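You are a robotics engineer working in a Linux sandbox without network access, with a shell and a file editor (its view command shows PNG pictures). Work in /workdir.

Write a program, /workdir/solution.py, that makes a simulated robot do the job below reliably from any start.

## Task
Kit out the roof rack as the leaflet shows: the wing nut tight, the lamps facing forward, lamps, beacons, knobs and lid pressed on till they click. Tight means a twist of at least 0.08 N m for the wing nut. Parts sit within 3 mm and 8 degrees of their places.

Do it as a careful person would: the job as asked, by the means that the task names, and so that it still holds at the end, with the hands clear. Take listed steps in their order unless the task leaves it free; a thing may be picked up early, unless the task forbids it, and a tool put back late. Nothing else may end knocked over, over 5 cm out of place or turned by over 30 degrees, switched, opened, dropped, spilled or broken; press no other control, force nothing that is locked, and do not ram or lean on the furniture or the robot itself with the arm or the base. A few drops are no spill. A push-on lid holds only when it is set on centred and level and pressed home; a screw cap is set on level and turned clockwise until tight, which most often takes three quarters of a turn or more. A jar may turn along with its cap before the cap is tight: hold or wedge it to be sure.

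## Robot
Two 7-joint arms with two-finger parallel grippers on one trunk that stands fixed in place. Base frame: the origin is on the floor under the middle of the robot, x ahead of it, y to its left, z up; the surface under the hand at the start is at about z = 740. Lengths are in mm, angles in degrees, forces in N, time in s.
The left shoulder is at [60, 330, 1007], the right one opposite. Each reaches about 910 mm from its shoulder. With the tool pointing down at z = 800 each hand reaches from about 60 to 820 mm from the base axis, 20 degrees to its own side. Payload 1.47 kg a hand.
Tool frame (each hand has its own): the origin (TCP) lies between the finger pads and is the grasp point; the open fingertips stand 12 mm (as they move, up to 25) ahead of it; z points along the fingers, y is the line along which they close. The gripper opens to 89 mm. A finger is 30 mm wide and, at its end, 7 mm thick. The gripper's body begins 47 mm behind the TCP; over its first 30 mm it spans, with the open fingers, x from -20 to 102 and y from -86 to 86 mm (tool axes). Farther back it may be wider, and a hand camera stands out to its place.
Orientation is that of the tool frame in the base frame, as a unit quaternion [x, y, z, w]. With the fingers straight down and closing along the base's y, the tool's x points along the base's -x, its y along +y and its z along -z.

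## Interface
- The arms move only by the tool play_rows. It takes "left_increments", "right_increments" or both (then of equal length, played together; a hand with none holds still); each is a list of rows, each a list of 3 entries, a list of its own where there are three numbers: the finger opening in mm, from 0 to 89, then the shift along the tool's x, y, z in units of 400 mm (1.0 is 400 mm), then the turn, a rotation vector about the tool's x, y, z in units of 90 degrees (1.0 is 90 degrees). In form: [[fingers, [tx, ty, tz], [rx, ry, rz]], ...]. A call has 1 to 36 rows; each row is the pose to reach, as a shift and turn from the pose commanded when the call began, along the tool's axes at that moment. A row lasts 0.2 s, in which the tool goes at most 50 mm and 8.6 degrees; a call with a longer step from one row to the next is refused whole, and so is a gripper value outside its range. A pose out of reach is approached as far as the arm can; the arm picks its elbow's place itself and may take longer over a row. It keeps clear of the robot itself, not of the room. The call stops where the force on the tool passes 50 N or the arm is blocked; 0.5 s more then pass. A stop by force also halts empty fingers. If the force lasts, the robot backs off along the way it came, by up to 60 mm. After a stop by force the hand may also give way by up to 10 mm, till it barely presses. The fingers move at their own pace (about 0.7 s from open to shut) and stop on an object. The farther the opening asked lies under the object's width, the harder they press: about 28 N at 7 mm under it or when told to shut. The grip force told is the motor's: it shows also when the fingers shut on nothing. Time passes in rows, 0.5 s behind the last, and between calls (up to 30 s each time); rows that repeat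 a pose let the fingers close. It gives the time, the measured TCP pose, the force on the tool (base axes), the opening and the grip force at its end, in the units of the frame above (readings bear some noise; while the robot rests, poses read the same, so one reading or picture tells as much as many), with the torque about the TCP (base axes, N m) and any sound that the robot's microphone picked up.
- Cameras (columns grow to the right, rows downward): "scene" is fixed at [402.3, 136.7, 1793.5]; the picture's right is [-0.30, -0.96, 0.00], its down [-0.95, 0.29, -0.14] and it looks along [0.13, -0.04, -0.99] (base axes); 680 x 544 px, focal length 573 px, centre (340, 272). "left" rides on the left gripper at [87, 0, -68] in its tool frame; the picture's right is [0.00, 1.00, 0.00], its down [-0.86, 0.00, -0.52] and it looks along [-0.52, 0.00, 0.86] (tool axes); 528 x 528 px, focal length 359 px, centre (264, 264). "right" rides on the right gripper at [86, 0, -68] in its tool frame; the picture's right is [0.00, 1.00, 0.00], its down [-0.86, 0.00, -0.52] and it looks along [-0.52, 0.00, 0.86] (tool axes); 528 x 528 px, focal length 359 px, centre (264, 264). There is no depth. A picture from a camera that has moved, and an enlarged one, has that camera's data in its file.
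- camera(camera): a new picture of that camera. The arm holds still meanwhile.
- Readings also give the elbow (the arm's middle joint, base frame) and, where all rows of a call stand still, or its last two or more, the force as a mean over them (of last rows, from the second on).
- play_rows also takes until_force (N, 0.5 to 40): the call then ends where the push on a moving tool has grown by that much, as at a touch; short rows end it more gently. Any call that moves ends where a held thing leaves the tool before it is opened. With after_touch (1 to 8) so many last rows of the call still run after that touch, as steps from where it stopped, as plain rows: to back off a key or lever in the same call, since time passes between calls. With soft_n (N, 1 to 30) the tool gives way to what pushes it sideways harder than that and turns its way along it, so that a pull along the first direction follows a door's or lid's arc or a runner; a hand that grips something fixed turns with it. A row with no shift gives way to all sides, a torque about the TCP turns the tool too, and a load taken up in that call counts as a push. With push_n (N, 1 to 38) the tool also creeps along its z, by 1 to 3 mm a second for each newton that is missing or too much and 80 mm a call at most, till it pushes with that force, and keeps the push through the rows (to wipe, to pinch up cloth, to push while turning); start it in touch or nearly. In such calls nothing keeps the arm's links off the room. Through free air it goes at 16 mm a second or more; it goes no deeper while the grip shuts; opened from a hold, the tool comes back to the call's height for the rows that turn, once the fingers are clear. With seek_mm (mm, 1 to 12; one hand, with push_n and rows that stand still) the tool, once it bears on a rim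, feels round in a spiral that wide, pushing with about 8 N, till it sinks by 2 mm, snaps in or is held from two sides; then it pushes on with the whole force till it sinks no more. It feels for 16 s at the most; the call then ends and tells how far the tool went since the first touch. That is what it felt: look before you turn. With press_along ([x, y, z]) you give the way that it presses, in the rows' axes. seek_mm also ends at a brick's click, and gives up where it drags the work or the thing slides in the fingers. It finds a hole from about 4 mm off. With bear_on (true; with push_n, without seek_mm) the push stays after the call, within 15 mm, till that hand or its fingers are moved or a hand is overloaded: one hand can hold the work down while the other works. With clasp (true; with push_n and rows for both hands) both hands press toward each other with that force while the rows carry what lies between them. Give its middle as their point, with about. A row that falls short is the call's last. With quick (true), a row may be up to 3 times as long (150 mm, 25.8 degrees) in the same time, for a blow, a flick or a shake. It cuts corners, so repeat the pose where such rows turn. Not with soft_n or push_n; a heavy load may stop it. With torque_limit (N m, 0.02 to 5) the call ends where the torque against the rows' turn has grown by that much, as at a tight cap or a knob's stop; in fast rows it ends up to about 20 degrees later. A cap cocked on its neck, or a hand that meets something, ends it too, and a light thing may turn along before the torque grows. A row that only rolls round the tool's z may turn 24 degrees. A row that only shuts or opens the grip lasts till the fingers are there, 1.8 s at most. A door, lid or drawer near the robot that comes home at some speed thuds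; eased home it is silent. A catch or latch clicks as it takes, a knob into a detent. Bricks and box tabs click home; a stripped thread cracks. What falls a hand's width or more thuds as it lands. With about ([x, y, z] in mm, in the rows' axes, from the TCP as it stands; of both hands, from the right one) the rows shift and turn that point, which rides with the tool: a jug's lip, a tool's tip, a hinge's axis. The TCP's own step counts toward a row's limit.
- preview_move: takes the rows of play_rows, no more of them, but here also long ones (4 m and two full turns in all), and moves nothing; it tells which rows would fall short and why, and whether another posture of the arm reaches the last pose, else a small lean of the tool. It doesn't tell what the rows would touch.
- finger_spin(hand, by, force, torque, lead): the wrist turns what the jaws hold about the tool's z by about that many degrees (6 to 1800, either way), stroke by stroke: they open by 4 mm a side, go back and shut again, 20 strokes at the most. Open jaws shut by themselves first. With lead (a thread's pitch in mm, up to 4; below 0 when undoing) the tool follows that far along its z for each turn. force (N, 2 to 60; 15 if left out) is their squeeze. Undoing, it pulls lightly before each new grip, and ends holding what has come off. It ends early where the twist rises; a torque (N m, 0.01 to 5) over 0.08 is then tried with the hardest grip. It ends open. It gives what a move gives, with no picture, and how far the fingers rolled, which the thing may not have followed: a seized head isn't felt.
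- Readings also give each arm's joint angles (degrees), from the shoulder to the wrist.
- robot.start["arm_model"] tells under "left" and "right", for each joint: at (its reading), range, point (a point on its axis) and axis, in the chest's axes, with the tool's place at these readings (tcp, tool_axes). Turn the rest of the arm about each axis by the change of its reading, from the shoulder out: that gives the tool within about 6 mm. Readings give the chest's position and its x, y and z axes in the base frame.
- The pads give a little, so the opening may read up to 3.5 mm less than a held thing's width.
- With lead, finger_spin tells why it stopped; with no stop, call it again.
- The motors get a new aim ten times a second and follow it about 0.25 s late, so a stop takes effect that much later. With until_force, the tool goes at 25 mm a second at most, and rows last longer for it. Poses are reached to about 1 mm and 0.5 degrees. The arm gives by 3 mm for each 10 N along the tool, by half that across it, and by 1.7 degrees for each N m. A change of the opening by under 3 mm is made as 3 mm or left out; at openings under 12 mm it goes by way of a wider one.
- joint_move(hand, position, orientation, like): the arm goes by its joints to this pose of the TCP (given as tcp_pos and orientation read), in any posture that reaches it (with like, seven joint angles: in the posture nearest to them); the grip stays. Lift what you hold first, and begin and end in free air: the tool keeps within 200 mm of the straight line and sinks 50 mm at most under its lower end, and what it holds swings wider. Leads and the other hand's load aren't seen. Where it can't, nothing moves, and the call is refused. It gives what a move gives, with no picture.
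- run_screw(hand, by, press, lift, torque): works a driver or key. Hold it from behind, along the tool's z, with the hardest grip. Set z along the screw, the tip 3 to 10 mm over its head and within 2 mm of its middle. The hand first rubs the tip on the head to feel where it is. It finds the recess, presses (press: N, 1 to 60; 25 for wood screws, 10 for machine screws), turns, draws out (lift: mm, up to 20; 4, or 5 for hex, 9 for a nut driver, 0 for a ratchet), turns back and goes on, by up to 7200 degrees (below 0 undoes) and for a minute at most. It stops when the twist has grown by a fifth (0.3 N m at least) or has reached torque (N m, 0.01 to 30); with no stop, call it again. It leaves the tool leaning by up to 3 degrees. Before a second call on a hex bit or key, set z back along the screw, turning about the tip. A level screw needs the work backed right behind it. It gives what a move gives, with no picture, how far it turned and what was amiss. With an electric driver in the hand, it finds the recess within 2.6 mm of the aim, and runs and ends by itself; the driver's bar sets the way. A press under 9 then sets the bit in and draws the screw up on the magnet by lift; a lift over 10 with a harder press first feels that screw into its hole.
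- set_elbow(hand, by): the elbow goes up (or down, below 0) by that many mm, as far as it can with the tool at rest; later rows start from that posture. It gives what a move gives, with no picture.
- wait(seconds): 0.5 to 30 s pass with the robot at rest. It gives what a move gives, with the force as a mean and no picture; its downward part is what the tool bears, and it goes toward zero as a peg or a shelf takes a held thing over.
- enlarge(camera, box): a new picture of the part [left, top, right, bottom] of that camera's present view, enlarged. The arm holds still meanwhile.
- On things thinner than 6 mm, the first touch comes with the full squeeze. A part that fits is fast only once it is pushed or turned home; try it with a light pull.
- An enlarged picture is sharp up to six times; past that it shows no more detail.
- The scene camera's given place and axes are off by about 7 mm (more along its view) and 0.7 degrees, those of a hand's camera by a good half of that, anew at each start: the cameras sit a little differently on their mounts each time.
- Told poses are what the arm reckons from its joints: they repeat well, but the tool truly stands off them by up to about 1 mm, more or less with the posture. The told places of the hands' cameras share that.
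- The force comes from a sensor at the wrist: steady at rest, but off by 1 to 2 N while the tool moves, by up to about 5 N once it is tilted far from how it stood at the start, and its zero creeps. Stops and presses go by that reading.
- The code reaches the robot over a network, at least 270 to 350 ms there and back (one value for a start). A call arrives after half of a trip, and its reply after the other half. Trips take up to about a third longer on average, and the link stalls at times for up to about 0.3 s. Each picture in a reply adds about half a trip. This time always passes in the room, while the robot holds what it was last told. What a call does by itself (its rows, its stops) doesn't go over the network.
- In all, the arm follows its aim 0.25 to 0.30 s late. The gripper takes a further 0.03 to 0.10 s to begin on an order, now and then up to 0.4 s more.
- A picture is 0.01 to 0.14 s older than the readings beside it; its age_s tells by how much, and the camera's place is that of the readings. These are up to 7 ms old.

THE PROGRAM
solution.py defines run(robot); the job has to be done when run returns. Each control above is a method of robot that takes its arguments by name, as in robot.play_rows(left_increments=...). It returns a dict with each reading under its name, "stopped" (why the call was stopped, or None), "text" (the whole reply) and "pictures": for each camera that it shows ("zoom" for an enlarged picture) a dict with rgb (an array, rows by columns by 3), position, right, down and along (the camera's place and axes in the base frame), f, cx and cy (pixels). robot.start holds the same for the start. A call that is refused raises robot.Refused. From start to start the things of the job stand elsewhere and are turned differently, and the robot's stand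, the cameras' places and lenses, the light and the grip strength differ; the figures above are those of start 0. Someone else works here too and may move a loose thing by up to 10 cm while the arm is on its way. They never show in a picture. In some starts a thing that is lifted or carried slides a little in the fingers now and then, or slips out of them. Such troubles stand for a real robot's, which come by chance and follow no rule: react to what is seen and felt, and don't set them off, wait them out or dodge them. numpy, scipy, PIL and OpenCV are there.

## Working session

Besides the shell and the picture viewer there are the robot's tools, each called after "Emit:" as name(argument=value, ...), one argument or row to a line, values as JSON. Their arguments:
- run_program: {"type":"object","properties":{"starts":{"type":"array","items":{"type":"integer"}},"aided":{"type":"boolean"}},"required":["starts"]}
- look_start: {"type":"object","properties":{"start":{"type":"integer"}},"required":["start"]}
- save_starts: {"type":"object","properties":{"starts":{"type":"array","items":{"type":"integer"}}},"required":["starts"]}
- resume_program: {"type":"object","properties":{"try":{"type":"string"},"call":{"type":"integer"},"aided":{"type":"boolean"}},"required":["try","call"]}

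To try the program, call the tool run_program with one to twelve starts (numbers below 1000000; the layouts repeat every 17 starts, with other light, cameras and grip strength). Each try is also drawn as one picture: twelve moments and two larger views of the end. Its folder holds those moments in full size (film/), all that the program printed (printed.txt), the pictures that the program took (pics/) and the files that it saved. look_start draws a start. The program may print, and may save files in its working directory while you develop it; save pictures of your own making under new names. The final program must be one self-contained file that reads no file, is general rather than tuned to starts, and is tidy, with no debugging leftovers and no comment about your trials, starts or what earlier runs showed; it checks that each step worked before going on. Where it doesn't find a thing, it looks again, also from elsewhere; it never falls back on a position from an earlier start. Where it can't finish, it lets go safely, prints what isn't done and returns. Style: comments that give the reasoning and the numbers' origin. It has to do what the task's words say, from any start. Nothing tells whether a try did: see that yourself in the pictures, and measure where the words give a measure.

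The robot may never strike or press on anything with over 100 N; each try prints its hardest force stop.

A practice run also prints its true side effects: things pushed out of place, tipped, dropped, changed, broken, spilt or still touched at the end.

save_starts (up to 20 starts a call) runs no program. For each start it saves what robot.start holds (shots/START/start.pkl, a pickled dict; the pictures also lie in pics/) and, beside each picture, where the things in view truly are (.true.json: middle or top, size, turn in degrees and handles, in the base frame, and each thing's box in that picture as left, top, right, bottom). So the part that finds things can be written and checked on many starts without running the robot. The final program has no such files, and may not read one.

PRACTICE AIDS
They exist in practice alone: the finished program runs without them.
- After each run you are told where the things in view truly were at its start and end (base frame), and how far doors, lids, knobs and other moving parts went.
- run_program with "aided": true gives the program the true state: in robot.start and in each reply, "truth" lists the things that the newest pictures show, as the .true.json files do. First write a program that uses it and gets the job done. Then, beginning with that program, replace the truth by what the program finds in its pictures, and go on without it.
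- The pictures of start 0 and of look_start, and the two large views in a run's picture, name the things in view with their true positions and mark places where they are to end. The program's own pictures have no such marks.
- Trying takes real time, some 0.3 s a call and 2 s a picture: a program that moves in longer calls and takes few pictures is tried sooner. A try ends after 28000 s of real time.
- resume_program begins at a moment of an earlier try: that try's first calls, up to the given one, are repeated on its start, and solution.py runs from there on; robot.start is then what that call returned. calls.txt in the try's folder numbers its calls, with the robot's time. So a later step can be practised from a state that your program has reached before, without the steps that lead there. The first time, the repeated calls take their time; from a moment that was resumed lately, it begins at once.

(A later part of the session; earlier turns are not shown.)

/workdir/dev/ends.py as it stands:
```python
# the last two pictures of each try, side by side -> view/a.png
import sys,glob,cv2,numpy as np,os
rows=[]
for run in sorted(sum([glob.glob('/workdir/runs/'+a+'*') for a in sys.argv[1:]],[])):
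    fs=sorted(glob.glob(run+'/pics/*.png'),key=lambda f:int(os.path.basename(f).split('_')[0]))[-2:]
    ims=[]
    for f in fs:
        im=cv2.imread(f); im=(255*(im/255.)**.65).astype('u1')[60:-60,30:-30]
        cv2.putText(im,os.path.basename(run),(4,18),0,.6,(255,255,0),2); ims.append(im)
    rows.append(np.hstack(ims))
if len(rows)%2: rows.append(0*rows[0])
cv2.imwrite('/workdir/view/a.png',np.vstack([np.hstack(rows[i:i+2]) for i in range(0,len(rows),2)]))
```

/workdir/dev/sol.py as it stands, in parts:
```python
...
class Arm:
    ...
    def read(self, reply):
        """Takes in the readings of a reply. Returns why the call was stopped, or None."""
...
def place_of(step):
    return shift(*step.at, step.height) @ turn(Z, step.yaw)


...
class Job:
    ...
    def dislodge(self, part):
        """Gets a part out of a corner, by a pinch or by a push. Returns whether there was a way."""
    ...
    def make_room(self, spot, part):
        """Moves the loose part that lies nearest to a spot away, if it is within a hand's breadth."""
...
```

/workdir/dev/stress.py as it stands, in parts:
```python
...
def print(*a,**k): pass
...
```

```bash
cd /workdir; sed -n 1640,1990p dev/final.py
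```

```text
        return min((option for option in options if np.isfinite(option[0])), key=lambda option: option[0], default=None)

    def mounting(self, goals):
        return self.table(goals, RELEASE_PLAY, self.firm[:, None], lean_price=0.2)

    def reaches(self, goal):
        return np.isfinite(self.mounting(alike(self.kind, goal))).any()

    def plan(self, goal):
        """Returns the next move, and whether it ends at the goal."""
        starts, goals = alike(self.kind, self.part.pose), alike(self.kind, goal)
        taking = self.table(starts, PICK_PLAY)
        wanted = np.isfinite(taking).any((0, 1))
        mounting = self.mounting(goals)
        up = starts[0][2, :3]
        # The tilt of a small part is not seen well enough to make up for it, so it is stood flat first.
        upright = angle_between(up, Z) < (32 if self.kind.shape.radius > 40 else 4)
        direct = self.cheapest(starts, taking, goals, mounting) if upright else None
        if direct and direct.price < 25:
            return direct, True
        # A part that stands flat gains nothing by being set down where it is.
        spots = [spot for spot in self.spots() if up[2] < 0.999 or np.linalg.norm((spot - self.part.middle)[:2]) > 20]
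        from_upright = self.onward(self.resting(Z, spots), mounting)
        moves = [self.cheapest(starts, taking, *self.setting_down(Z, spots, up, from_upright, wanted))]
        if direct and (not moves[0] or direct.price < moves[0].price + 10):
            return direct, True
        # Laying it down anew is one more move, which is given the price of 10 for its own risks.
        if up[2] < 0.5 and any(r[2] == 0 for r in self.kind.rests) and (not moves[0] or moves[0].price > 45):
            rest = min((r for r in self.kind.rests if r[2] == 0), key=lambda r: angle_between(r, up))
            from_lying = self.onward(self.resting(rest, spots), self.setting_down(Z, spots, rest, from_upright, True)[1])
            moves.append(self.cheapest(starts, taking, *self.setting_down(rest, spots, up, from_lying + 10, wanted)))
        if not any(moves):
            raise Cornered(f'no hand can take the {self.kind.name} as it lies')
        return min((move for move in moves if move), key=lambda move: move.price), False


# ---------------------------------------------------------------------------------------------
# Looking: the survey of the table, and close looks at single parts.
# ---------------------------------------------------------------------------------------------

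def aimed(R, spot, distance):
    """The tool pose, turned as R, at which the camera looks at a spot from that far."""
    return shift(spot - moved(R @ MOUNT, distance * Z)) @ R


class Eyes:
    """Moves the cameras about and keeps the scene up to date."""

    def __init__(self, robot):
        self.arms = [Arm(robot, side) for side in ('left', 'right')]
        self.scene, self.working = None, None

    def park(self, arm):
        """Out to its own side, where the other arm never comes."""
        aside = pose((turn(Z, 180) @ DOWN)[:3, :3], arm.chain.shoulder * [1, 1.55, 1] + [210, 0, 40])
        if np.linalg.norm(arm.tool[:3, 3] - aside[:3, 3]) > 30:
            arm.travel(aside, Room(self.scene))

    def stand_clear(self):
        for arm in self.arms if self.scene else []:
            with contextlib.suppress(Stuck):
                self.park(arm)

    def travel(self, arm, goal, opening=None):
        if arm is not self.working:
            self.park(self.arms[arm is self.arms[0]])
            self.working = arm
        arm.travel(goal, Room(self.scene), opening)

    def find_station(self):
        """Finds the rack roughly, from where the hands are or else from higher up and farther out."""
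        views = [view for arm in self.arms for view in self.sweep_table(arm)] if self.scene else []
        for step in None, (-40, 0, 60), (60, 60, 0), (60, -120, 0):
            for arm in self.arms:
                if step:
                    arm.move(shift(step) @ arm.tool, 40)
                views.append(arm.picture())
            # The task gives the table's height as about 740.
            rack = find_rack(views, 740)
            if rack is not None:
                self.scene = Scene(rack, find_leaflet(views, rack))
                return
        raise Stuck('the rack is nowhere to be seen')

    def sweep(self, arm, spots, yaw=180):
        """Whole pictures from 330 mm over these spots of the board, given in the station's frame."""
        views, room = [], Room(self.scene)
        for x, y in spots:
            spot = moved(self.scene.station, np.array([x, y, BOARD]))
            # Straight down if the arm can, else more and more on a slant.
            R = turn(Z, yaw) @ DOWN @ turn(Y, 31.16)
            away = np.cross(spot - arm.chain.shoulder, Z)
            goals = np.array([aimed(turn(away, lean) @ R, spot, 330) for lean in (0, -12, 12, -24, 24, 36, 48)])
            fine = np.isfinite(arm.chain.strain(goals, room) + room.crowding(goals, 89, 89))
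            if fine.any():
                self.travel(arm, goals[fine.argmax()], 89)
                views.append(arm.picture())
        return views

    def sweep_table(self, arm, yaw=180):
        side = np.sign(arm.chain.shoulder[1])
        return self.sweep(arm, [(x, side * y) for x, y in ((-130, 260), (120, 260), (120, 70), (-130, 70))], yaw)

    def go_and_see(self, spot, distance, part=None, seen_from=(), arms=None):
        """Brings a camera to where it has a clear view of a spot, from another side than before."""
        room, options = Room(self.scene), []
        hiding = self.scene.relief(part)
        for arm in arms or self.arms:
            away = np.cross(spot - arm.chain.shoulder, Z)
            goals = np.array([aimed(turn(away, lean) @ turn(Z, yaw) @ DOWN, spot, distance)
                              for lean in (0, 15, 30, 45) for yaw in range(0, 360, 20)])
            rays = -(goals @ MOUNT)[:, :3, 2]
            line = spot + np.arange(12, 90, 3.)[:, None, None] * rays
            price = arm.chain.strain(goals, room) + room.crowding(goals, 89, 89)
            price += 15 * (line[..., 2] < hiding.at(line) + 4).any(0) + np.abs(angle_between(rays, Z) - 35) / 4
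            price += np.degrees(np.abs(arm.chain.solve(goals)[0] - arm.joints).max(1)) / 40 + 4 * (arm is not self.working)
            for view in seen_from:
                price += (55 - angle_between(rays, view.pose[:3, 3] - spot)).clip(0) / 2
            options.append((price.min(), arm, goals[price.argmin()]))
        price, arm, goal = min(options, key=lambda option: option[0])
        if not np.isfinite(price):
            raise Stuck('no camera can be brought to a place that has to be seen')
        self.travel(arm, goal, 89)
        return arm

    def feel_height(self, arm, rack):
        """Touches the lamp bar between its pins with shut fingers. Returns the deck's height as
        the arm reckons it, and a picture of the fingers half shut."""
        turns = np.array([rack @ shift(LAMP_PINS[0][0], 0, BAR + fingertip(0)) @ turn(Z, yaw) @ DOWN for yaw in (0, 180)])
        touch = turns[arm.chain.strain(turns, Room(self.scene)).argmin()]
        self.travel(arm, shift(0, 0, 45) @ touch, 20)
        fingers = arm.picture()
        # The camera may sit 10 mm off along its view, and so may the height that it gives.
        arm.move(shift(0, 0, 15) @ touch, 7, 0)
        if not arm.move(shift(0, 0, -12) @ touch, 1, until_force=3):
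            raise Stuck('the lamp bar was not felt where it was seen')
        height = arm.tool[2, 3] - fingertip(arm.gap) - BAR
        arm.move(shift(0, 0, 45) @ touch, 10)
        return height, fingers

    def calibrate(self, arm, views):
        """Finds where the camera sits on this hand. Returns the rack's pose as this arm reckons
        it, and three more pictures of the rack from the sides."""
        arm.lens.mount = find_fingers(views[-2:])
        rack, sides = self.scene.rack, []
        for _ in range(3):
            self.go_and_see(moved(rack, np.array([-30, 0, 0])), 270, seen_from=sides or views[-1:], arms=[arm])
            sides.append(arm.picture())
        rack = fit_rack(sides, [view.behind_jaws for view in sides], rack, [9, 9, 6, 0.2, 0.2, 2], (12, 3, 1.5), True)[0]
        arm.lens.mount, rack, _ = calibrate(views[-2:], sides + views[-2:], rack, 6)
        rack[2, 3], fingers = self.feel_height(arm, rack)
        arm.lens.mount, rack, share = calibrate(views[-2:] + [fingers], sides + views[-2:], rack, 0.3)
        if share < 0.35:
            raise Stuck(f'the rack does not fit the pictures of the {arm.side} camera')
        arm.lens.grey = deck_colour(sides + views[-2:], rack)
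        return rack, sides

    def survey(self):
        """Calibrates both cameras and looks for all parts."""
        self.find_station()
        views, racks = [], []
        for arm in self.arms:
            own = self.sweep_table(arm)
            rack, sides = self.calibrate(arm, own)
            views, racks = views + own + sides, racks + [rack]
        rack = level_pose(np.mean(racks, 0))
        for arm, own in zip(self.arms, racks):
            arm.lens.offset = (rack - own)[:3, 3]
            arm.tool = shift(arm.lens.offset) @ arm.tool
        self.scene = Scene(rack, find_leaflet(views, rack))
        doubts = {part: self.scene.search(part, views) for part in self.scene.parts}
        for part, found in doubts.items():
            if found is None or found.colour < SURE:
                with contextlib.suppress(Stuck):
                    self.locate(part, views)

    def glance(self, arm, but=None):
        """Takes a whole picture and marks what it no longer shows in its place. Returns the rack's
        pose as the arm reckons it in this posture. That holds only for the piece in view: the rails
        have edges 3 mm apart, and one corner of the rack says little about the others."""
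        scene, view = self.scene, arm.picture()
        veils, spread = [scene.veil(view)], np.array([1.2, 1.2, 0.6, 0.1, 0.1, 0.3])
        rack, found, sought = fit_rack([view], veils, scene.rack, spread, (1.8, 1.2, 0.7))
        # A rack that has kept its place shows about half of its edges or more.
        if sought > 100 and found < 0.48 * sought:
            wide = fit_rack([view], veils, scene.rack, spread * [5, 5, 1, 1, 1, 6], (10, 3, 1.2, 0.7), True)
            if wide[1] > 1.25 * found:
                (rack, found, sought), scene.rack_doubted = wide, True
        if sought > 500 and found < 0.4 * sought:
            arm.chain.shunned.append(arm.tool)
            raise Stuck('the rack is no longer where it was')
        for part in scene.others(None):
            if part.place is None and part is not but:
                colour, seen = Finder(scene, part, [view], part.middle).agreement(part.pose)
                if seen > 0.7 and colour < part.faint - 0.1:
                    part.doubted, part.faint = True, colour
        return rack if found > 0.4 * sought else scene.rack

    def look_at_rack(self):
        """Fits the whole rack in two pictures from high up, starting from its last pose and from
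        its grey outline. Returns the pictures."""
        scene, last, views = self.scene, self.scene.rack, []
        for _ in range(2):
            views.append(self.go_and_see(last[:3, 3], 330, seen_from=views).picture(moved(last, DECK), 30))
        fits = []
        for guess, reach in (last, 2), (last, 12), (find_rack(views, scene.table), 12):
            if guess is not None:
                scene.move_rack(guess)
                veils = [scene.veil(view) for view in views]
                fits.append(fit_rack(views, veils, guess, [9, 9, 0.6, 0.1, 0.1, 3], (reach, 2.5, 1.2, 0.7), reach > 2))
        rack = max(fits, key=lambda fit: fit[1])[0]
        scene.move_rack(level_pose(rack, scene.station[2, 3]))
        scene.rack_doubted = False
        return views

    def look_at(self, part):
        """Takes close looks at a part from two sides. Returns whether it is there."""
        spot, radius, views = part.middle, part.kind.shape.radius, []
        for _ in range(2):
            arm = self.go_and_see(spot, 170 + radius, part, views)
            if not views:
                self.glance(arm, part)
            views.append(arm.picture(spot[None], radius + 14))
        found = Finder(self.scene, part, views, spot, least=0).best(part.pose)
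        part.pose, part.doubted = found.pose if credit(found) > LIKELY else None, False
        if part.pose is None or np.linalg.norm(part.middle - spot) > 4:
            part.faint = -0.1
        return part.pose is not None

    def locate(self, part, views=()):
        """Finds out just how a part lies. If it is not where it was, looks round that place, then
        all over the table, then all over it again from the other side."""
        if part.pose is not None:
            part.left_at = part.middle
            if self.look_at(part):
                return
        last = part.left_at

        def nearby():
            if last is None:
                return []
            arm = self.go_and_see(last, 330, part)
            first = arm.picture()
            return [first, self.go_and_see(last, 330, part, [first]).picture()]

        for look in (lambda: views, nearby, lambda: [v for arm in self.arms for v in self.sweep_table(arm)],
                     lambda: [v for arm in self.arms for v in self.sweep_table(arm, 90) + self.sweep_table(arm, 270)]):
            pictures, wrong = look(), []
            while pictures and len(wrong) < 3 and self.scene.search(part, pictures, wrong):
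                wrong.append(part.middle)
                if self.look_at(part):
                    return
        raise Lost(f'the {part.kind.name} is nowhere to be seen')


# ---------------------------------------------------------------------------------------------
# The job.
# ---------------------------------------------------------------------------------------------

# A step of the leaflet: the part, its place on the rack (x and y, height, yaw), how it is made
# fast, and at what heights over that place it meets its pin or frame and comes to rest by itself.
Step = collections.namedtuple('Step', 'kind at height yaw fixing lead rest')
LADDER_PLACE = tuple(np.mean(LADDER_PINS, 0))
STEPS = ([Step(WHEEL, STUD, 0, 0, None, 41, 0), Step(NUT, STUD, 30, 0, 'screw', 11, 5.6),
          Step(LADDER, LADDER_PLACE, 7, 0, None, 20, 0), Step(LADDER, LADDER_PLACE, 13, 0, None, 14, 0)]
         + [Step(KNOB, at, 19, 0, 'press', 8, 2) for at in LADDER_PINS]
         + [Step(BEACON, at, 13, 0, 'press', 6.3, 2) for at in POSTS]
         + [Step(COOLER, COOLER_FRAME, 0, 90, None, 6.2, 0), Step(LID, COOLER_FRAME, 22, 90, 'press', 4, 1),
            Step(EXTINGUISHER, SMALL_RING, 0, -90, None, 9, 0), Step(BOTTLE, BIG_RING, 0, 0, None, 9, 0)]
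         + [Step(can, at, 0, -90, None, 7, 0) for can, at in zip(CANS, CAN_FRAMES)]
         + [Step(LAMP, at, BAR, 0, 'press', 7.2, 2) for at in LAMP_PINS])


def place_of(step):
    return shift(*step.at, step.height) @ turn(Z, step.yaw)


def bears(lower, upper):
    """Whether the part of one step lies under that of another."""
    return lower.height < upper.height and np.linalg.norm(np.subtract(lower.at, upper.at)) < lower.kind.shape.radius


# A fit that fails on a poor picture costs one attempt, like any other trouble.
TROUBLES = Stuck, ValueError, IndexError, QhullError, cv2.error


class Job:
    def __init__(self, robot):
        self.eyes = Eyes(robot)
        self.arms = self.eyes.arms
        self.done = {}       # the part that was used for each step
        self.moves = 0       # how often a hand has set out to take a part

    @property
    def scene(self):
        return self.eyes.scene

    def clicked(self):
        return any(arm.clicked for arm in self.arms)

    def forget_clicks(self):
        for arm in self.arms:
            arm.clicked = False

    @staticmethod
    def way_out(tool, width, part, T):
        """How far the hand has to back off till its fingers are 10 mm over the part."""
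        tips = moved(tool, hand_points(width, min(width + PICK_PLAY, 89))[0])
        return moved(T, part.kind.shape.corners)[:, 2].max() - tips[:, 2].min() + 10

    def take(self, part, move, may_turn=False):
        """Takes a part, after a last look from right above it."""
        arm, tool = move.arm, move.start @ move.grip
        self.moves += 1
        least = min(hold.width for hold in part.kind.holds) if may_turn else move.width
        way = self.way_out(tool, move.width, part, move.start)
        self.eyes.travel(arm, backed_off(tool, way + 10), 89)
        view = arm.picture(moved(move.start, part.kind.shape.corners), 8)
        found = Finder(self.scene, part, [view], part.middle, least=0).confirm(move.start)
        if found is None:
            raise Stuck(f'the {part.kind.name} is no longer where it was')
        tool = found.pose @ move.grip
        # The fingers take 0.7 s to come in, so four rows pass before the hand goes down.
        over = backed_off(tool, way)
        arm.play([*paced(np.array([arm.tool, over]), 5), *[over] * 3], move.width + PICK_PLAY)
        stopped = arm.move(tool, 5, until_force=6)
        if not stopped:
            arm.grip(least - 8)
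        # The opening may read 3.5 mm less than the width of what is held.
        if stopped or not least - 4 < arm.gap < move.width + 2.5:
            arm.chain.shunned.append(tool)
            part.misses += 1
            arm.grip(move.width + PICK_PLAY)
            arm.move(backed_off(tool, way), 8)
            raise Stuck(f'the {part.kind.name} did not come between the fingers')
        part.left_at, part.pose, part.step = part.middle, None, None
        part.fast, part.in_vain, part.misses, part.shoves = False, False, 0, 0
        self.forget_clicks()
        # The pads centre and square the part, but leave it where it is along them.
        held = inverse(move.grip)
        held[[0, 2], 3] += moved(inverse(arm.tool), tool[:3, 3])[[0, 2]]
        arm.load = Load(part, held, move.width, tool)
        arm.move(backed_off(tool, way), 8)

    def let_go(self, arm, play):
        """Opens the fingers by that much and backs off."""
        (part, held, width, _), arm.load = arm.load, None
        part.pose = arm.tool @ held
        arm.grip(width + play)
        arm.move(backed_off(arm.tool, self.way_out(arm.tool, width, part, part.pose)), 8)
```

```bash
cd /workdir; sed -n 1990,2300p dev/final.py
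```

```text
    def look_in_hand(self, arm):
        """Looks how the load sits in the fingers. Returns its pose."""
        part, held, _, taken = arm.load
        view = arm.picture(moved(arm.tool @ held, part.kind.shape.corners), 12)
        finder = Finder(self.scene, part, [view], moved(view.tool @ held, part.kind.shape.middle), least=0)
        found = finder.in_hand(view.tool, held, -taken[2, :3])
        arm.load = arm.load._replace(held=inverse(view.tool) @ found.pose)
        return found.pose

    def set_down(self, arm, end):
        """Puts the load down on the board."""
        self.eyes.travel(arm, raised(end @ inverse(arm.load.held), 25))
        self.look_in_hand(arm)
        tool = end @ inverse(arm.load.held)
        if not arm.sink(raised(tool, 6), 5, 4):
            arm.sink(raised(tool, -8), 1, 2.5)
        self.let_go(arm, PICK_PLAY)

    def mount(self, arm, place, step):
        """Puts the load in its place, given in the rack's frame, and makes it fast."""
        part = arm.load.part
        self.eyes.travel(arm, raised(self.scene.rack @ place @ inverse(arm.load.held), step.lead + 12))
        self.look_in_hand(arm)
        end = level_pose(self.eyes.glance(arm) @ place)

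        def caught():
            """Whether the part still stands on the pin or rim; its chamfer takes up 1 mm."""
            return (arm.tool @ arm.load.held - end)[2, 3] > min((step.lead - 1 + step.rest) / 2, step.rest + 5)

        tool, self.scene.rack_doubted = end @ inverse(arm.load.held), True
        # The joints have some play, so the aim is corrected twice more on the way down to the pin.
        for height in step.lead + 7, step.lead + 2.5, -6:
            if arm.sink(raised(tool, height), 2, 4):
                break
        for newtons in 6, 10:
            if caught():
                arm.push(newtons)
        if caught():
            self.look_in_hand(arm)
        if caught():
            arm.push(9, 2, seek_mm=2)
        if caught():
            raise Stuck(f'the {part.kind.name} did not find its place')
        part.step, part.fast = step, self.clicked()
        self.let_go(arm, RELEASE_PLAY)
        # The parts click at about 15 N, and at that they would slide in the fingers.
        if step.fixing == 'press' and not part.fast:
            self.press(part)

    def over(self, part, height, gaps, sweep=0):
        """The arm and the tool pose that bring the fingertips to that height on a part's axis, as
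        upright as may be, with room to roll the hand clockwise by the sweep. A hand that need not
        roll may lean farther. It then sets the long edge of a finger level across the axis,
        because a part that is pressed off its middle cocks and does not click."""
        room, spot, options = Room(self.scene, part), moved(part.pose, height * Z), []
        rolls = np.array([turn(Z, roll) for roll in np.linspace(0, sweep, sweep // 20 + 1)])
        tips = np.vstack([moved(T, FINGER.points) for T in finger_poses(gaps[0])])
        leans = np.repeat((0, 3, 6, 9, 12) if sweep else (0, 4, 9, 14, 19, 24, 29, 34), 12)
        for arm in self.arms:
            tools, away = [], np.cross(spot - arm.chain.shoulder, Z)
            for lean, yaw in zip(leans, itertools.cycle(range(0, 360, 30))):
                R = turn(Z, yaw_of(self.scene.rack) + yaw) @ DOWN
                R = turn(away if sweep else R[:3, 0] * np.copysign(1, R[:3, 0] @ away), lean) @ R
                touching = moved(R, fingertip(gaps[0]) * Z) if sweep else lowest(moved(R, tips), 0.1)
                tools.append(shift(spot - touching) @ R @ rolls)
            flat, shape = np.concatenate(tools), (len(tools), len(rolls))
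            prices = (arm.chain.strain(flat, room) + room.crowding(flat, *gaps)).reshape(shape).mean(1)
            wound = np.abs(np.diff(arm.chain.solve(flat)[0][:, 6].reshape(shape))).max(1, initial=0) > 1
            prices = np.where(wound, np.inf, prices + leans + (arm is not self.eyes.working))
            options.append((prices.min(), arm, tools[prices.argmin()][0]))
        price, arm, tool = min(options, key=lambda option: option[0])
        if not np.isfinite(price):
            raise Stuck(f'no hand reaches the top of the {part.kind.name}')
        return arm, tool

    @staticmethod
    def tighten(arm, idle):
        """Rolls on till the wrist bears 0.18 N m more than when idle. The task asks for 0.08 N m.
        The nut's last 15 degrees take 0.1 to 0.15, and then each degree adds 0.08. The loose rack
        would turn along at 0.25, so the steps are small."""
        for _ in range(45):
            arm.play([arm.tool @ turn(Z, 0.6)] * 2)
            if arm.torque[2] - idle > 0.18:
                break

    def screw(self, part):
        """Turns the nut by its wings, which stand loosely between the fingertips: that forgives a
        hand that is off the stud's axis or leans. The thread is 6 turns long, with a pitch of 1 mm."""
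        slot, clear = 9, 42
        # The hub is 8.3 mm high and the wings 15.7.
        arm, start = self.over(part, 10.3, (slot, clear), 178)
        roll = (yaw_of(start @ DOWN) - yaw_of(part.pose)) % 180
        self.eyes.travel(arm, raised(start @ turn(Z, roll), 25), clear)
        self.scene.rack_doubted = True
        seated = self.scene.rack[2, 3] + WHEEL.height + 10.3 + fingertip(slot)
        for _ in range(20):
            if arm.sink(start @ turn(Z, roll), 5, 5):
                raise Stuck('the fingers met something beside the wing nut')
            idle = arm.torque[2]
            arm.grip(slot)
            # The hand runs on for 0.3 s after a stop, so a stroke takes all 36 rows of a call.
            stopped = arm.play([start @ turn(Z, r) for r in np.linspace(roll, 180, 37)[1:]], torque_limit=0.09)
            if stopped:
                self.tighten(arm, idle)
            borne = arm.torque[2]
            arm.grip(clear)
            if stopped:
                # What the wrist is rid of as the fingers open is the twist that was on the nut.
                part.fast = borne - arm.torque[2] > 0.12
                break
            arm.play([arm.tool @ turn(Z, -r) for r in np.linspace(0, 178, 9)[1:]])
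            start, roll = raised(start, -0.5 * (180 - roll) / 180 * (start[2, 3] > seated)), 0
        part.in_vain = not stopped
        arm.move(raised(arm.tool, 25), 8)

    def press(self, part):
        """Presses a part home with the shut fingertips, harder and harder till it clicks. Push fits
        need 30 N at most; one that is silent at that has gone on askew and must come off again."""
        arm, tool = self.over(part, part.kind.height, (0, 0))
        self.eyes.travel(arm, raised(tool, 15), 0)
        self.scene.rack_doubted = True
        # A loaded arm shoves outward with 1 to 2 N, which would cock the part. A leaning hand makes
        # up for that by bearing 4 mm short of the axis. If all stays silent, it tries to either side.
        away = unit((tool[:3, 3] - arm.chain.shoulder) * [1, 1, 0])
        for short in np.array([0, 2, -2]) + 4 * (angle_between(tool[:3, 2], -Z) > 1):
            aim = shift(-short * away) @ tool
            # If it is felt over 3 mm too soon, it does not stand as it should.
            felt = not arm.sink(raised(aim, 4), 4, 4) and arm.sink(raised(aim, -7), 2, 4) and (arm.tool - aim)[2, 3] < 3
            if felt:
                for newtons in 12, 18, 24, 31:
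                    if not self.clicked():
                        arm.push(newtons)
                arm.push(1)
            arm.move(raised(tool, 20), 8)
            if self.clicked() or not felt:
                break
        part.fast = part.fast or self.clicked()
        part.in_vain = not part.fast

    def misfit(self, part, step):
        """How far a part is off its place: sideways, in height, and by what angle."""
        goal = self.scene.rack @ place_of(step)
        off = min(inverse(goal) @ alike(part.kind, part.pose), key=lambda T: np.linalg.norm(rotation_vector(T)))
        free_to_turn = part.kind.fold == 0 or part.kind is NUT
        angle = angle_between(off[:3, 2], Z) if free_to_turn else np.linalg.norm(rotation_vector(off))
        return np.hypot(*off[:2, 3]), off[2, 3], angle

    def shove(self, part, arm, start, end):
        self.eyes.travel(arm, raised(start, part.top - self.scene.table + 15), 0)
        self.scene.rack_doubted, part.misses, part.shoves = True, 0, part.shoves + 1
        if not arm.move(start, 4, until_force=4):
            arm.move(end, 2, until_force=6)
            # The fingers start 6 mm short of the part.
            way = (arm.tool - start)[:3, 3] * [1, 1, 0]
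            part.pose = shift(way - 6 * unit(way)) @ part.pose
        arm.move(raised(arm.tool, 40), 8)

    def dislodge(self, part):
        """Gets a part out of a corner, by a pinch or by a push. Returns whether there was a way."""
        planner = Planner(self.scene, self.arms, part, cornered=True)
        # Pushing only prepares for a pinch, so with each push a poorer pinch is put up with.
        move, weary = planner.shift_aside(), 8 * part.shoves
        shove = None if move and move.price < 26 + weary else planner.best_shove()
        if shove and (not move or shove[0] + weary < move.price):
            self.shove(part, *shove[1:])
        elif move:
            self.take(part, move, may_turn=True)
            self.set_down(move.arm, move.end)
        return bool(move or shove)

    def make_room(self, spot, part):
        """Moves the loose part that lies nearest to a spot away, if it is within a hand's breadth."""
        near = [(np.linalg.norm((other.middle - spot)[:2]), other)
                for other in self.scene.others(part) if other.place is None]
        for distance, other in sorted(near, key=lambda pair: pair[0]):
            if distance < 90:
                self.eyes.locate(other)
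                if self.dislodge(other):
                    return
        raise Stuck(f'no room can be made for the {part.kind.name}')

    def advance(self, part, step):
        """Makes the next move of a loose part toward its place."""
        for other in self.scene.others(part):
            if other.doubted:
                with contextlib.suppress(Stuck):
                    self.eyes.locate(other)
        if part.misses > 1 and self.dislodge(part):
            return None
        rack, planner = self.scene.rack, Planner(self.scene, self.arms, part)
        if not planner.reaches(rack @ place_of(step)):
            return self.make_room((rack @ place_of(step))[:3, 3], part)
        move, last = planner.plan(rack @ place_of(step))
        self.take(part, move)
        if last:
            self.mount(move.arm, inverse(rack) @ move.end, step)
        else:
            self.set_down(move.arm, move.end)

    def work_on(self, part, step):
        """Looks at a part and does what it needs next. Returns whether the step is done."""
        if self.scene.rack_doubted:
            self.eyes.look_at_rack()
        self.eyes.locate(part)
        aside, height, angle = self.misfit(part, step)
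        # Pins and frames have under 1 mm of play, and are over 4 mm high. So a part that is this
        # low and near is on its pin or in its frame; the rest of the margin is for the cameras.
        square = aside < 4 and angle < 7
        if square and height < 2.5 and (part.fast or not step.fixing):
            part.step = step
            part.place = place_of(step) @ turn(Z, (part.kind is NUT) * yaw_of(inverse(self.scene.rack) @ part.pose))
            return True
        if square and height < step.lead - 2 and step.fixing and not part.in_vain:
            self.screw(part) if step.fixing == 'screw' else self.press(part)
        elif part.fast and aside < 12:
            # Pulling at it would lift the rack, so it is only looked at again.
            raise Stuck(f'the {part.kind.name} is fast, but does not sit as it should')
        else:
            self.advance(part, step)
        return False

    def recover(self):
        """Puts down what a hand still holds, where it was taken or else on a free spot, and lifts the hand."""
        arm, self.scene.rack_doubted = self.eyes.working, True
        for way in 'back', 'aside', 'straight down':
            if arm.load:
                with contextlib.suppress(Stuck):
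                    part, _, _, goal = arm.load
                    arm.move(raised(arm.tool, 45), 8)
                    if way == 'aside':
                        spots = Planner(self.scene, self.arms, part).spots()
                        goal = shift((spots[arm is self.arms[1]] - goal[:3, 3]) * [1, 1, 0]) @ goal
                    if way != 'straight down':
                        self.eyes.travel(arm, raised(goal, 40))
                    arm.move(raised(arm.tool, self.scene.table - arm.tool[2, 3]), 2, until_force=3)
                    self.let_go(arm, PICK_PLAY)
        with contextlib.suppress(Stuck):
            arm.move(raised(arm.tool, 30), 10)

    def do(self, step):
        """Does one step. Of like parts the farthest goes first, since the rack grows higher."""
        self.done.pop(step, None)
        self.forget_clicks()
        loose = sorted((part for part in self.scene.parts if part.kind is step.kind and part.step in (None, step)),
                       key=lambda part: (part.step is None, 0 if part.pose is None else -part.middle[0]))
        cornered, troubles = [], 0
        for _ in range(32):
            part = loose[0]
            part.place = None
            try:
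                if part in cornered:
                    cornered.remove(part)
                    if not self.dislodge(part):
                        self.make_room(part.middle, part)
                elif self.work_on(part, step):
                    self.done[step] = part
                    return
            except Cornered:
                # Another of its kind may lie better, and taking that one may make room.
                cornered.append(part)
                loose.append(loose.pop(0))
            except TROUBLES as trouble:
                print(f'Trouble with the {part.kind.name}: {trouble}.')
                self.recover()
                troubles += 1 + 2 * isinstance(trouble, Lost)
                if troubles > 8:
                    return

    def inspect(self):
        """Looks the rack over from two sides. Returns the steps whose parts no longer show in their
        places. A part that another one holds down is vouched for by that one."""
        views, doubtful = self.eyes.look_at_rack(), []
        for step, part in self.done.items():
            if not any(bears(step, other) for other in self.done):
                found = Finder(self.scene, part, views, part.middle, least=0).follow(part.pose)
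                if credit(found) < LIKELY or np.linalg.norm(moved(found.pose, part.kind.shape.middle) - part.middle) > 2.5:
                    doubtful.append(step)
        return doubtful

    def do_all(self):
        """Goes through the leaflet. Then goes twice more over what is missing or has been upset."""
        for again in range(3):
            doubtful = []
            with contextlib.suppress(*TROUBLES):
                doubtful = self.inspect() if again else []
            steps = [step for step in STEPS if step in doubtful or step not in self.done]
            moves = self.moves
            for step in steps:
                if all(other in self.done for other in STEPS if bears(other, step)):
                    self.do(step)
            if self.moves == moves and len(self.done) == len(STEPS):
                return


def run(robot):
    job = Job(robot)
    for _ in range(3):
        try:
            job.eyes.survey()
        except TROUBLES as trouble:
            print(f'Trouble with the first look round: {trouble}.')
        else:
            job.do_all()
            break
    job.eyes.stand_clear()
    missing = [step.kind.name for step in STEPS if step not in job.done]
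    print('Not done: ' + ', '.join(missing) + '.' if missing else 'The rack is kitted out.')
```

```bash
cd /workdir; export OMP_NUM_THREADS=1 OPENBLAS_NUM_THREADS=1
python - <<'E'
p='src/i_job.py'
s=open(p).read()
s=s.replace("""        if part.misses > 1 and self.dislodge(part):
            return None
""","""        if part.misses > 1 and self.dislodge(part):
            return
""")
s=s.replace("""            return self.make_room((rack @ place_of(step))[:3, 3], part)
""","""            self.make_room((rack @ place_of(step))[:3, 3], part)
            return
""")
open(p,'w').write(s)
E
./build.sh; cp dev/final.py solution.py; cp dev/final.py dev/final_041.py; python -c "import solution; print('ok')"; grep -n -i -E "trial|start [0-9]|run [0-9]|DEV|debug|open\(" solution.py; grep -n "def shove" -A12 dev/stress.py; grep -n "DEV" dev/sol.py | head -40
```

```text
ok
2143:            # The fingers start 6 mm short of the part.
32:    def shove(s,part,arm,start,end):
33-        way=(end-start)[:3,3]*[1,1,0]; s.odd=True; OUT.append(f'[shove {arm.side[0]} {way[:2].round()} '+land(s.scene,part,shift(way-6*unit(way))@part.pose)+']')
34-    def recover(s): pass
35-def jittered(L,seed):
36-    sc=scene_from(pickle.loads(pickle.dumps(LAY[L])))
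37-    if seed:
38-        rng=np.random.default_rng(seed*100+L)
39-        for p in sc.parts:
40-            if p.pose is None or p.kind is LADDER: continue
41-            old=p.pose; rel=sc.relief(p).widened(2); pts=skin(p.kind.shape.pieces,3); far=100 if rng.random()<.1 else 30
42-            for _ in range(30):
43-                d=rng.uniform(-1,1,3)*[far,far,0]*.75
44-                land(sc,p,shift(d)@about(moved(old,p.kind.shape.middle),turn(Z,rng.uniform(0,360)))@old)
189:        self.ends, self.share = ends[edge], share[keep]  # DEV
591:LOG = []  # DEV
866:            if found: LOG.append((kind.name,found))  # DEV
1087:            note('  slid?', found[1:3], slid[1:3])  # DEV
1296:        self.force = reading('contact_force')  # DEV
1298:        trace(self, reply)  # DEV
1391:            note('UNWIND', np.degrees(self.joints), six(goal))  # DEV
1414:        keep(self, view, picture)  # DEV
1800:        note('calibrated', arm.side, share, six(rack), six(inverse(MOUNT) @ arm.lens.mount))  # DEV
1820:        note('survey', [(p.kind.name, f and round(float(f.colour), 2)) for p, f in doubts.items()])  # DEV
1833:        note('glance', view.call, six(inverse(scene.rack) @ rack), found / max(sought, 1), sought)  # DEV
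1837:            note('  wide', six(inverse(scene.rack) @ wide[0]), wide[1] / max(wide[2], 1), wide[2])  # DEV
1847:                    note('gone', part.kind.name, part.middle, colour)  # DEV
1864:        note('rack again', six(inverse(last) @ rack), [round(fit[1] / fit[2], 2) for fit in fits])  # DEV
1878:        show('look', part, views, found)  # DEV
1974:        show('hover', part, [view], found, move.start)  # DEV
2013:        show('held', part, [view], found, view.tool @ held)  # DEV
2024:        note('set down', (arm.tool - tool)[:3, 3])  # DEV
2033:        checkpoint(self)  # DEV
2037:            note('high', six(inverse(end) @ arm.tool @ arm.load.held))  # DEV
2055:        note('mounted', part.kind.name, part.fast)  # DEV
2094:            note('  twist', arm.torque[2] - idle)  # DEV
2122:                note('twist', borne - arm.torque[2])  # DEV
2147:            note('pressed', self.clicked(), short, (arm.tool - tool)[:3, 3], angle_between(tool[:3, 2], -Z))  # DEV
2158:        note('home?', part.kind.name, six(off))  # DEV
2179:        note('free', part.kind.name, move and (move.price, move.width), shove and shove[0])  # DEV
2211:        note('move', part.kind.name, move.arm.side, move.price, move.width, last, six(move.start @ move.grip), six(move.end @ move.grip))  # DEV
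2269:                checkpoint(self)  # DEV
2278:                note('cornered')  # DEV
2284:                troubled(trouble)  # DEV
2297:                show('inspect', part, views, found, part.pose)  # DEV
2312:                    note('=== STEP', STEPS.index(step), step.kind.name)  # DEV
2320:    JOB[0] = job  # DEV
2326:            troubled(trouble)  # DEV
```

Emit:
run_program(
  starts=[153,154,155,156],
)

```text
start 153: the program ran to its end; ended at 2292 s after 1068 calls; force stops 0; side effects: none; picture: runs/041_start153/film.png
truly, at the start (base frame, mm): model jerry can middle [422.0, -47.0, 763.0], turned 66.0 degrees; model jerry can middle [532.0, -260.0, 763.0], turned -6.0 degrees; model jerry can middle [589.0, -71.0, 772.0], turned 72.0 degrees; model cooler middle [736.0, 189.0, 762.0], turned -156.0 degrees; model gas bottle middle [688.0, -161.0, 772.0], turned 32.0 degrees; model fire extinguisher middle [786.0, 24.0, 763.0], turned -174.0 degrees; spare wheel middle [780.0, 351.0, 762.0], turned -158.0 degrees; sand ladder middle [547.0, 345.0, 762.0], turned -90.0 degrees; sand ladder middle [547.0, 283.0, 762.0], turned -90.0 degrees; cooler lid middle [698.0, -84.0, 755.0], turned -47.0 degrees; wing nut middle [463.0, 354.0, 755.0], turned 106.0 degrees; ladder knob middle [415.0, 66.0, 746.0], turned 115.0 degrees; ladder knob middle [499.0, 231.0, 755.0], turned 27.0 degrees; beacon middle [468.0, -67.0, 757.0], turned -149.0 degrees; beacon middle [453.0, 267.0, 757.0], turned -132.0 degrees; spot lamp middle [432.0, -100.0, 748.0], turned -164.0 degrees
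truly, at the end (base frame, mm): model jerry can middle [528.0, 120.0, 792.0], turned -90.0 degrees; model jerry can middle [529.0, 70.0, 792.0], turned -90.0 degrees; model jerry can middle [528.0, 21.0, 792.0], turned -90.0 degrees; model cooler middle [583.0, 113.0, 782.0], turned 90.0 degrees; model gas bottle middle [583.0, 53.0, 792.0], turned 56.0 degrees; model fire extinguisher middle [583.0, 12.0, 792.0], turned -90.0 degrees; spare wheel middle [672.0, 98.0, 784.0], turned -113.0 degrees; sand ladder middle [668.0, 19.0, 786.0], turned -90.0 degrees; sand ladder middle [668.0, 19.0, 780.0], turned -90.0 degrees; cooler lid middle [583.0, 113.0, 798.0], turned -90.0 degrees; wing nut middle [672.0, 98.0, 807.0], turned 0.0 degrees; ladder knob middle [704.0, 19.0, 796.0], turned 76.0 degrees; ladder knob middle [632.0, 19.0, 796.0], turned -24.0 degrees; beacon middle [732.0, 139.0, 794.0], turned -177.0 degrees; beacon middle [733.0, 3.0, 794.0], turned 132.0 degrees; spot lamp middle [487.0, 13.0, 799.0], turned -90.0 degrees
Trouble with the knob: the knob is no longer where it was.
The rack is kitted out.

start 154: the program ran to its end; ended at 2275 s after 1033 calls; force stops 0; side effects: none; picture: runs/041_start154/film.png
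truly, at the start (base frame, mm): model jerry can middle [782.0, -313.0, 763.0], turned -55.0 degrees; model jerry can middle [464.0, -203.0, 772.0], turned -13.0 degrees; model jerry can middle [497.0, -359.0, 763.0], turned -107.0 degrees; model cooler middle [666.0, -169.0, 762.0], turned 77.0 degrees; model gas bottle middle [406.0, -193.0, 772.0], turned 123.0 degrees; model fire extinguisher middle [710.0, -266.0, 772.0], turned -164.0 degrees; spare wheel middle [687.0, 303.0, 760.0], turned 112.0 degrees; sand ladder middle [497.0, 245.0, 762.0], turned -90.0 degrees; sand ladder middle [497.0, 183.0, 762.0], turned -90.0 degrees; cooler lid middle [532.0, -284.0, 755.0], turned 116.0 degrees; wing nut middle [379.0, 134.0, 746.0], turned -82.0 degrees; ladder knob middle [717.0, 61.0, 755.0], turned 82.0 degrees; ladder knob middle [452.0, 123.0, 755.0], turned 68.0 degrees; beacon middle [411.0, 182.0, 757.0], turned 112.0 degrees; beacon middle [416.0, 144.0, 757.0], turned -85.0 degrees; spot lamp middle [400.0, -257.0, 757.0], turned -133.0 degrees
truly, at the end (base frame, mm): model jerry can middle [479.0, 22.0, 792.0], turned -91.0 degrees; model jerry can middle [478.0, -28.0, 792.0], turned -91.0 degrees; model jerry can middle [477.0, -79.0, 792.0], turned -91.0 degrees; model cooler middle [533.0, 12.0, 782.0], turned 89.0 degrees; model gas bottle middle [531.0, -47.0, 792.0], turned 96.0 degrees; model fire extinguisher middle [531.0, -88.0, 792.0], turned -91.0 degrees; spare wheel middle [622.0, -4.0, 784.0], turned 122.0 degrees; sand ladder middle [616.0, -82.0, 780.0], turned -91.0 degrees; sand ladder middle [616.0, -82.0, 786.0], turned 89.0 degrees; cooler lid middle [533.0, 12.0, 798.0], turned 89.0 degrees; wing nut middle [622.0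, -4.0, 807.0], turned -1.0 degrees; ladder knob middle [580.0, -82.0, 796.0], turned 72.0 degrees; ladder knob middle [652.0, -83.0, 796.0], turned 28.0 degrees; beacon middle [681.0, -100.0, 794.0], turned -56.0 degrees; beacon middle [683.0, 36.0, 794.0], turned -147.0 degrees; spot lamp middle [436.0, -47.0, 799.0], turned -90.0 degrees
Trouble with the wheel: the wheel slipped out of the fingers.
Trouble with the knob: the knob is no longer where it was.
Trouble with the knob: the knob is no longer where it was.
The rack is kitted out.

start 155: the program ran to its end; ended at 2326 s after 1049 calls; force stops 0; side effects: none; picture: runs/041_start155/film.png
truly, at the start (base frame, mm): model jerry can middle [744.0, -146.0, 763.0], turned -5.0 degrees; model jerry can middle [463.0, -296.0, 772.0], turned 149.0 degrees; model jerry can middle [535.0, -290.0, 772.0], turned 158.0 degrees; model cooler middle [598.0, -228.0, 762.0], turned 81.0 degrees; model gas bottle middle [718.0, -203.0, 772.0], turned -154.0 degrees; model fire extinguisher middle [474.0, -144.0, 772.0], turned 113.0 degrees; spare wheel middle [718.0, 284.0, 762.0], turned -13.0 degrees; sand ladder middle [497.0, 245.0, 762.0], turned -90.0 degrees; sand ladder middle [497.0, 183.0, 762.0], turned -90.0 degrees; cooler lid middle [380.0, -261.0, 751.0], turned 78.0 degrees; wing nut middle [607.0, 111.0, 755.0], turned -76.0 degrees; ladder knob middle [721.0, 91.0, 755.0], turned -149.0 degrees; ladder knob middle [363.0, 127.0, 746.0], turned 89.0 degrees; beacon middle [473.0, 89.0, 757.0], turned 19.0 degrees; beacon middle [695.0, 157.0, 757.0], turned -162.0 degrees; spot lamp middle [619.0, -159.0, 757.0], turned -152.0 degrees
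truly, at the end (base frame, mm): model jerry can middle [477.0, 21.0, 792.0], turned -89.0 degrees; model jerry can middle [477.0, -29.0, 792.0], turned -89.0 degrees; model jerry can middle [478.0, -79.0, 792.0], turned -89.0 degrees; model cooler middle [530.0, 14.0, 782.0], turned 91.0 degrees; model gas bottle middle [531.0, -46.0, 792.0], turned 122.0 degrees; model fire extinguisher middle [532.0, -86.0, 792.0], turned -89.0 degrees; spare wheel middle [620.0, 0.0, 784.0], turned 118.0 degrees; sand ladder middle [617.0, -80.0, 780.0], turned -89.0 degrees; sand ladder middle [616.0, -79.0, 786.0], turned -90.0 degrees; cooler lid middle [530.0, 14.0, 797.0], turned -89.0 degrees; wing nut middle [621.0, 0.0, 807.0], turned 1.0 degrees; ladder knob middle [581.0, -80.0, 796.0], turned 32.0 degrees; ladder knob middle [653.0, -79.0, 796.0], turned 115.0 degrees; beacon middle [682.0, -94.0, 794.0], turned -176.0 degrees; beacon middle [680.0, 42.0, 794.0], turned -78.0 degrees; spot lamp middle [435.0, 27.0, 799.0], turned -89.0 degrees
Trouble with the knob: the knob is no longer where it was.
Trouble with the beacon: the beacon slipped out of the fingers.
The rack is kitted out.

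start 156: the program ran to its end; ended at 3074 s after 1357 calls; force stops 0; side effects: none; picture: runs/041_start156/film.png
truly, at the start (base frame, mm): model jerry can middle [612.0, 109.0, 772.0], turned 158.0 degrees; model jerry can middle [397.0, -189.0, 772.0], turned -170.0 degrees; model jerry can middle [468.0, -355.0, 767.0], turned -107.0 degrees; model cooler middle [580.0, -202.0, 762.0], turned -24.0 degrees; model gas bottle middle [709.0, -208.0, 772.0], turned -95.0 degrees; model fire extinguisher middle [478.0, -264.0, 772.0], turned -164.0 degrees; spare wheel middle [654.0, 288.0, 762.0], turned -159.0 degrees; sand ladder middle [497.0, 245.0, 762.0], turned -90.0 degrees; sand ladder middle [497.0, 183.0, 762.0], turned -90.0 degrees; cooler lid middle [387.0, -298.0, 753.0], turned 70.0 degrees; wing nut middle [729.0, -37.0, 751.0], turned 153.0 degrees; ladder knob middle [747.0, 21.0, 746.0], turned 93.0 degrees; ladder knob middle [522.0, 148.0, 755.0], turned -90.0 degrees; beacon middle [583.0, 167.0, 757.0], turned 87.0 degrees; beacon middle [447.0, 291.0, 748.0], turned -10.0 degrees; spot lamp middle [371.0, 46.0, 748.0], turned 163.0 degrees
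truly, at the end (base frame, mm): model jerry can middle [478.0, 20.0, 792.0], turned -90.0 degrees; model jerry can middle [478.0, -29.0, 792.0], turned -90.0 degrees; model jerry can middle [478.0, -79.0, 792.0], turned -90.0 degrees; model cooler middle [531.0, 13.0, 782.0], turned 90.0 degrees; model gas bottle middle [531.0, -48.0, 792.0], turned -113.0 degrees; model fire extinguisher middle [531.0, -88.0, 792.0], turned -90.0 degrees; spare wheel middle [622.0, -2.0, 784.0], turned 172.0 degrees; sand ladder middle [617.0, -81.0, 786.0], turned -90.0 degrees; sand ladder middle [617.0, -81.0, 780.0], turned 90.0 degrees; cooler lid middle [531.0, 13.0, 797.0], turned -90.0 degrees; wing nut middle [622.0, -2.0, 807.0], turned 0.0 degrees; ladder knob middle [581.0, -81.0, 796.0], turned 18.0 degrees; ladder knob middle [653.0, -81.0, 796.0], turned -135.0 degrees; beacon middle [682.0, 39.0, 794.0], turned 163.0 degrees; beacon middle [682.0, -97.0, 794.0], turned 60.0 degrees; spot lamp middle [436.0, -87.0, 799.0], turned -90.0 degrees
Trouble with the lid: the lid is no longer where it was.
Trouble with the extinguisher: the extinguisher is nowhere to be seen.
Trouble with the extinguisher: the extinguisher is nowhere to be seen.
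Trouble with the extinguisher: the extinguisher is nowhere to be seen.
The rack is kitted out.
```

```bash
cd /workdir; python dev/ends.py 041; ls runs/041_start156 runs/041_start156/film; cat runs/041_start156/printed.txt; ls runs/041_start156/pics | wc -l
```

```text
runs/041_start156:
calls.txt
film
film.png
pics
printed.txt
solution.py

runs/041_start156/film:
00_0s.png
01_59s.png
02_143s.png
03_303s.png
04_475s.png
05_730s.png
06_1013s.png
07_1255s.png
08_1545s.png
09_2119s.png
10_2608s.png
11_3074s.png
Trouble with the lid: the lid is no longer where it was.
Trouble with the extinguisher: the extinguisher is nowhere to be seen.
Trouble with the extinguisher: the extinguisher is nowhere to be seen.
Trouble with the extinguisher: the extinguisher is nowhere to be seen.
The rack is kitted out.
870
```

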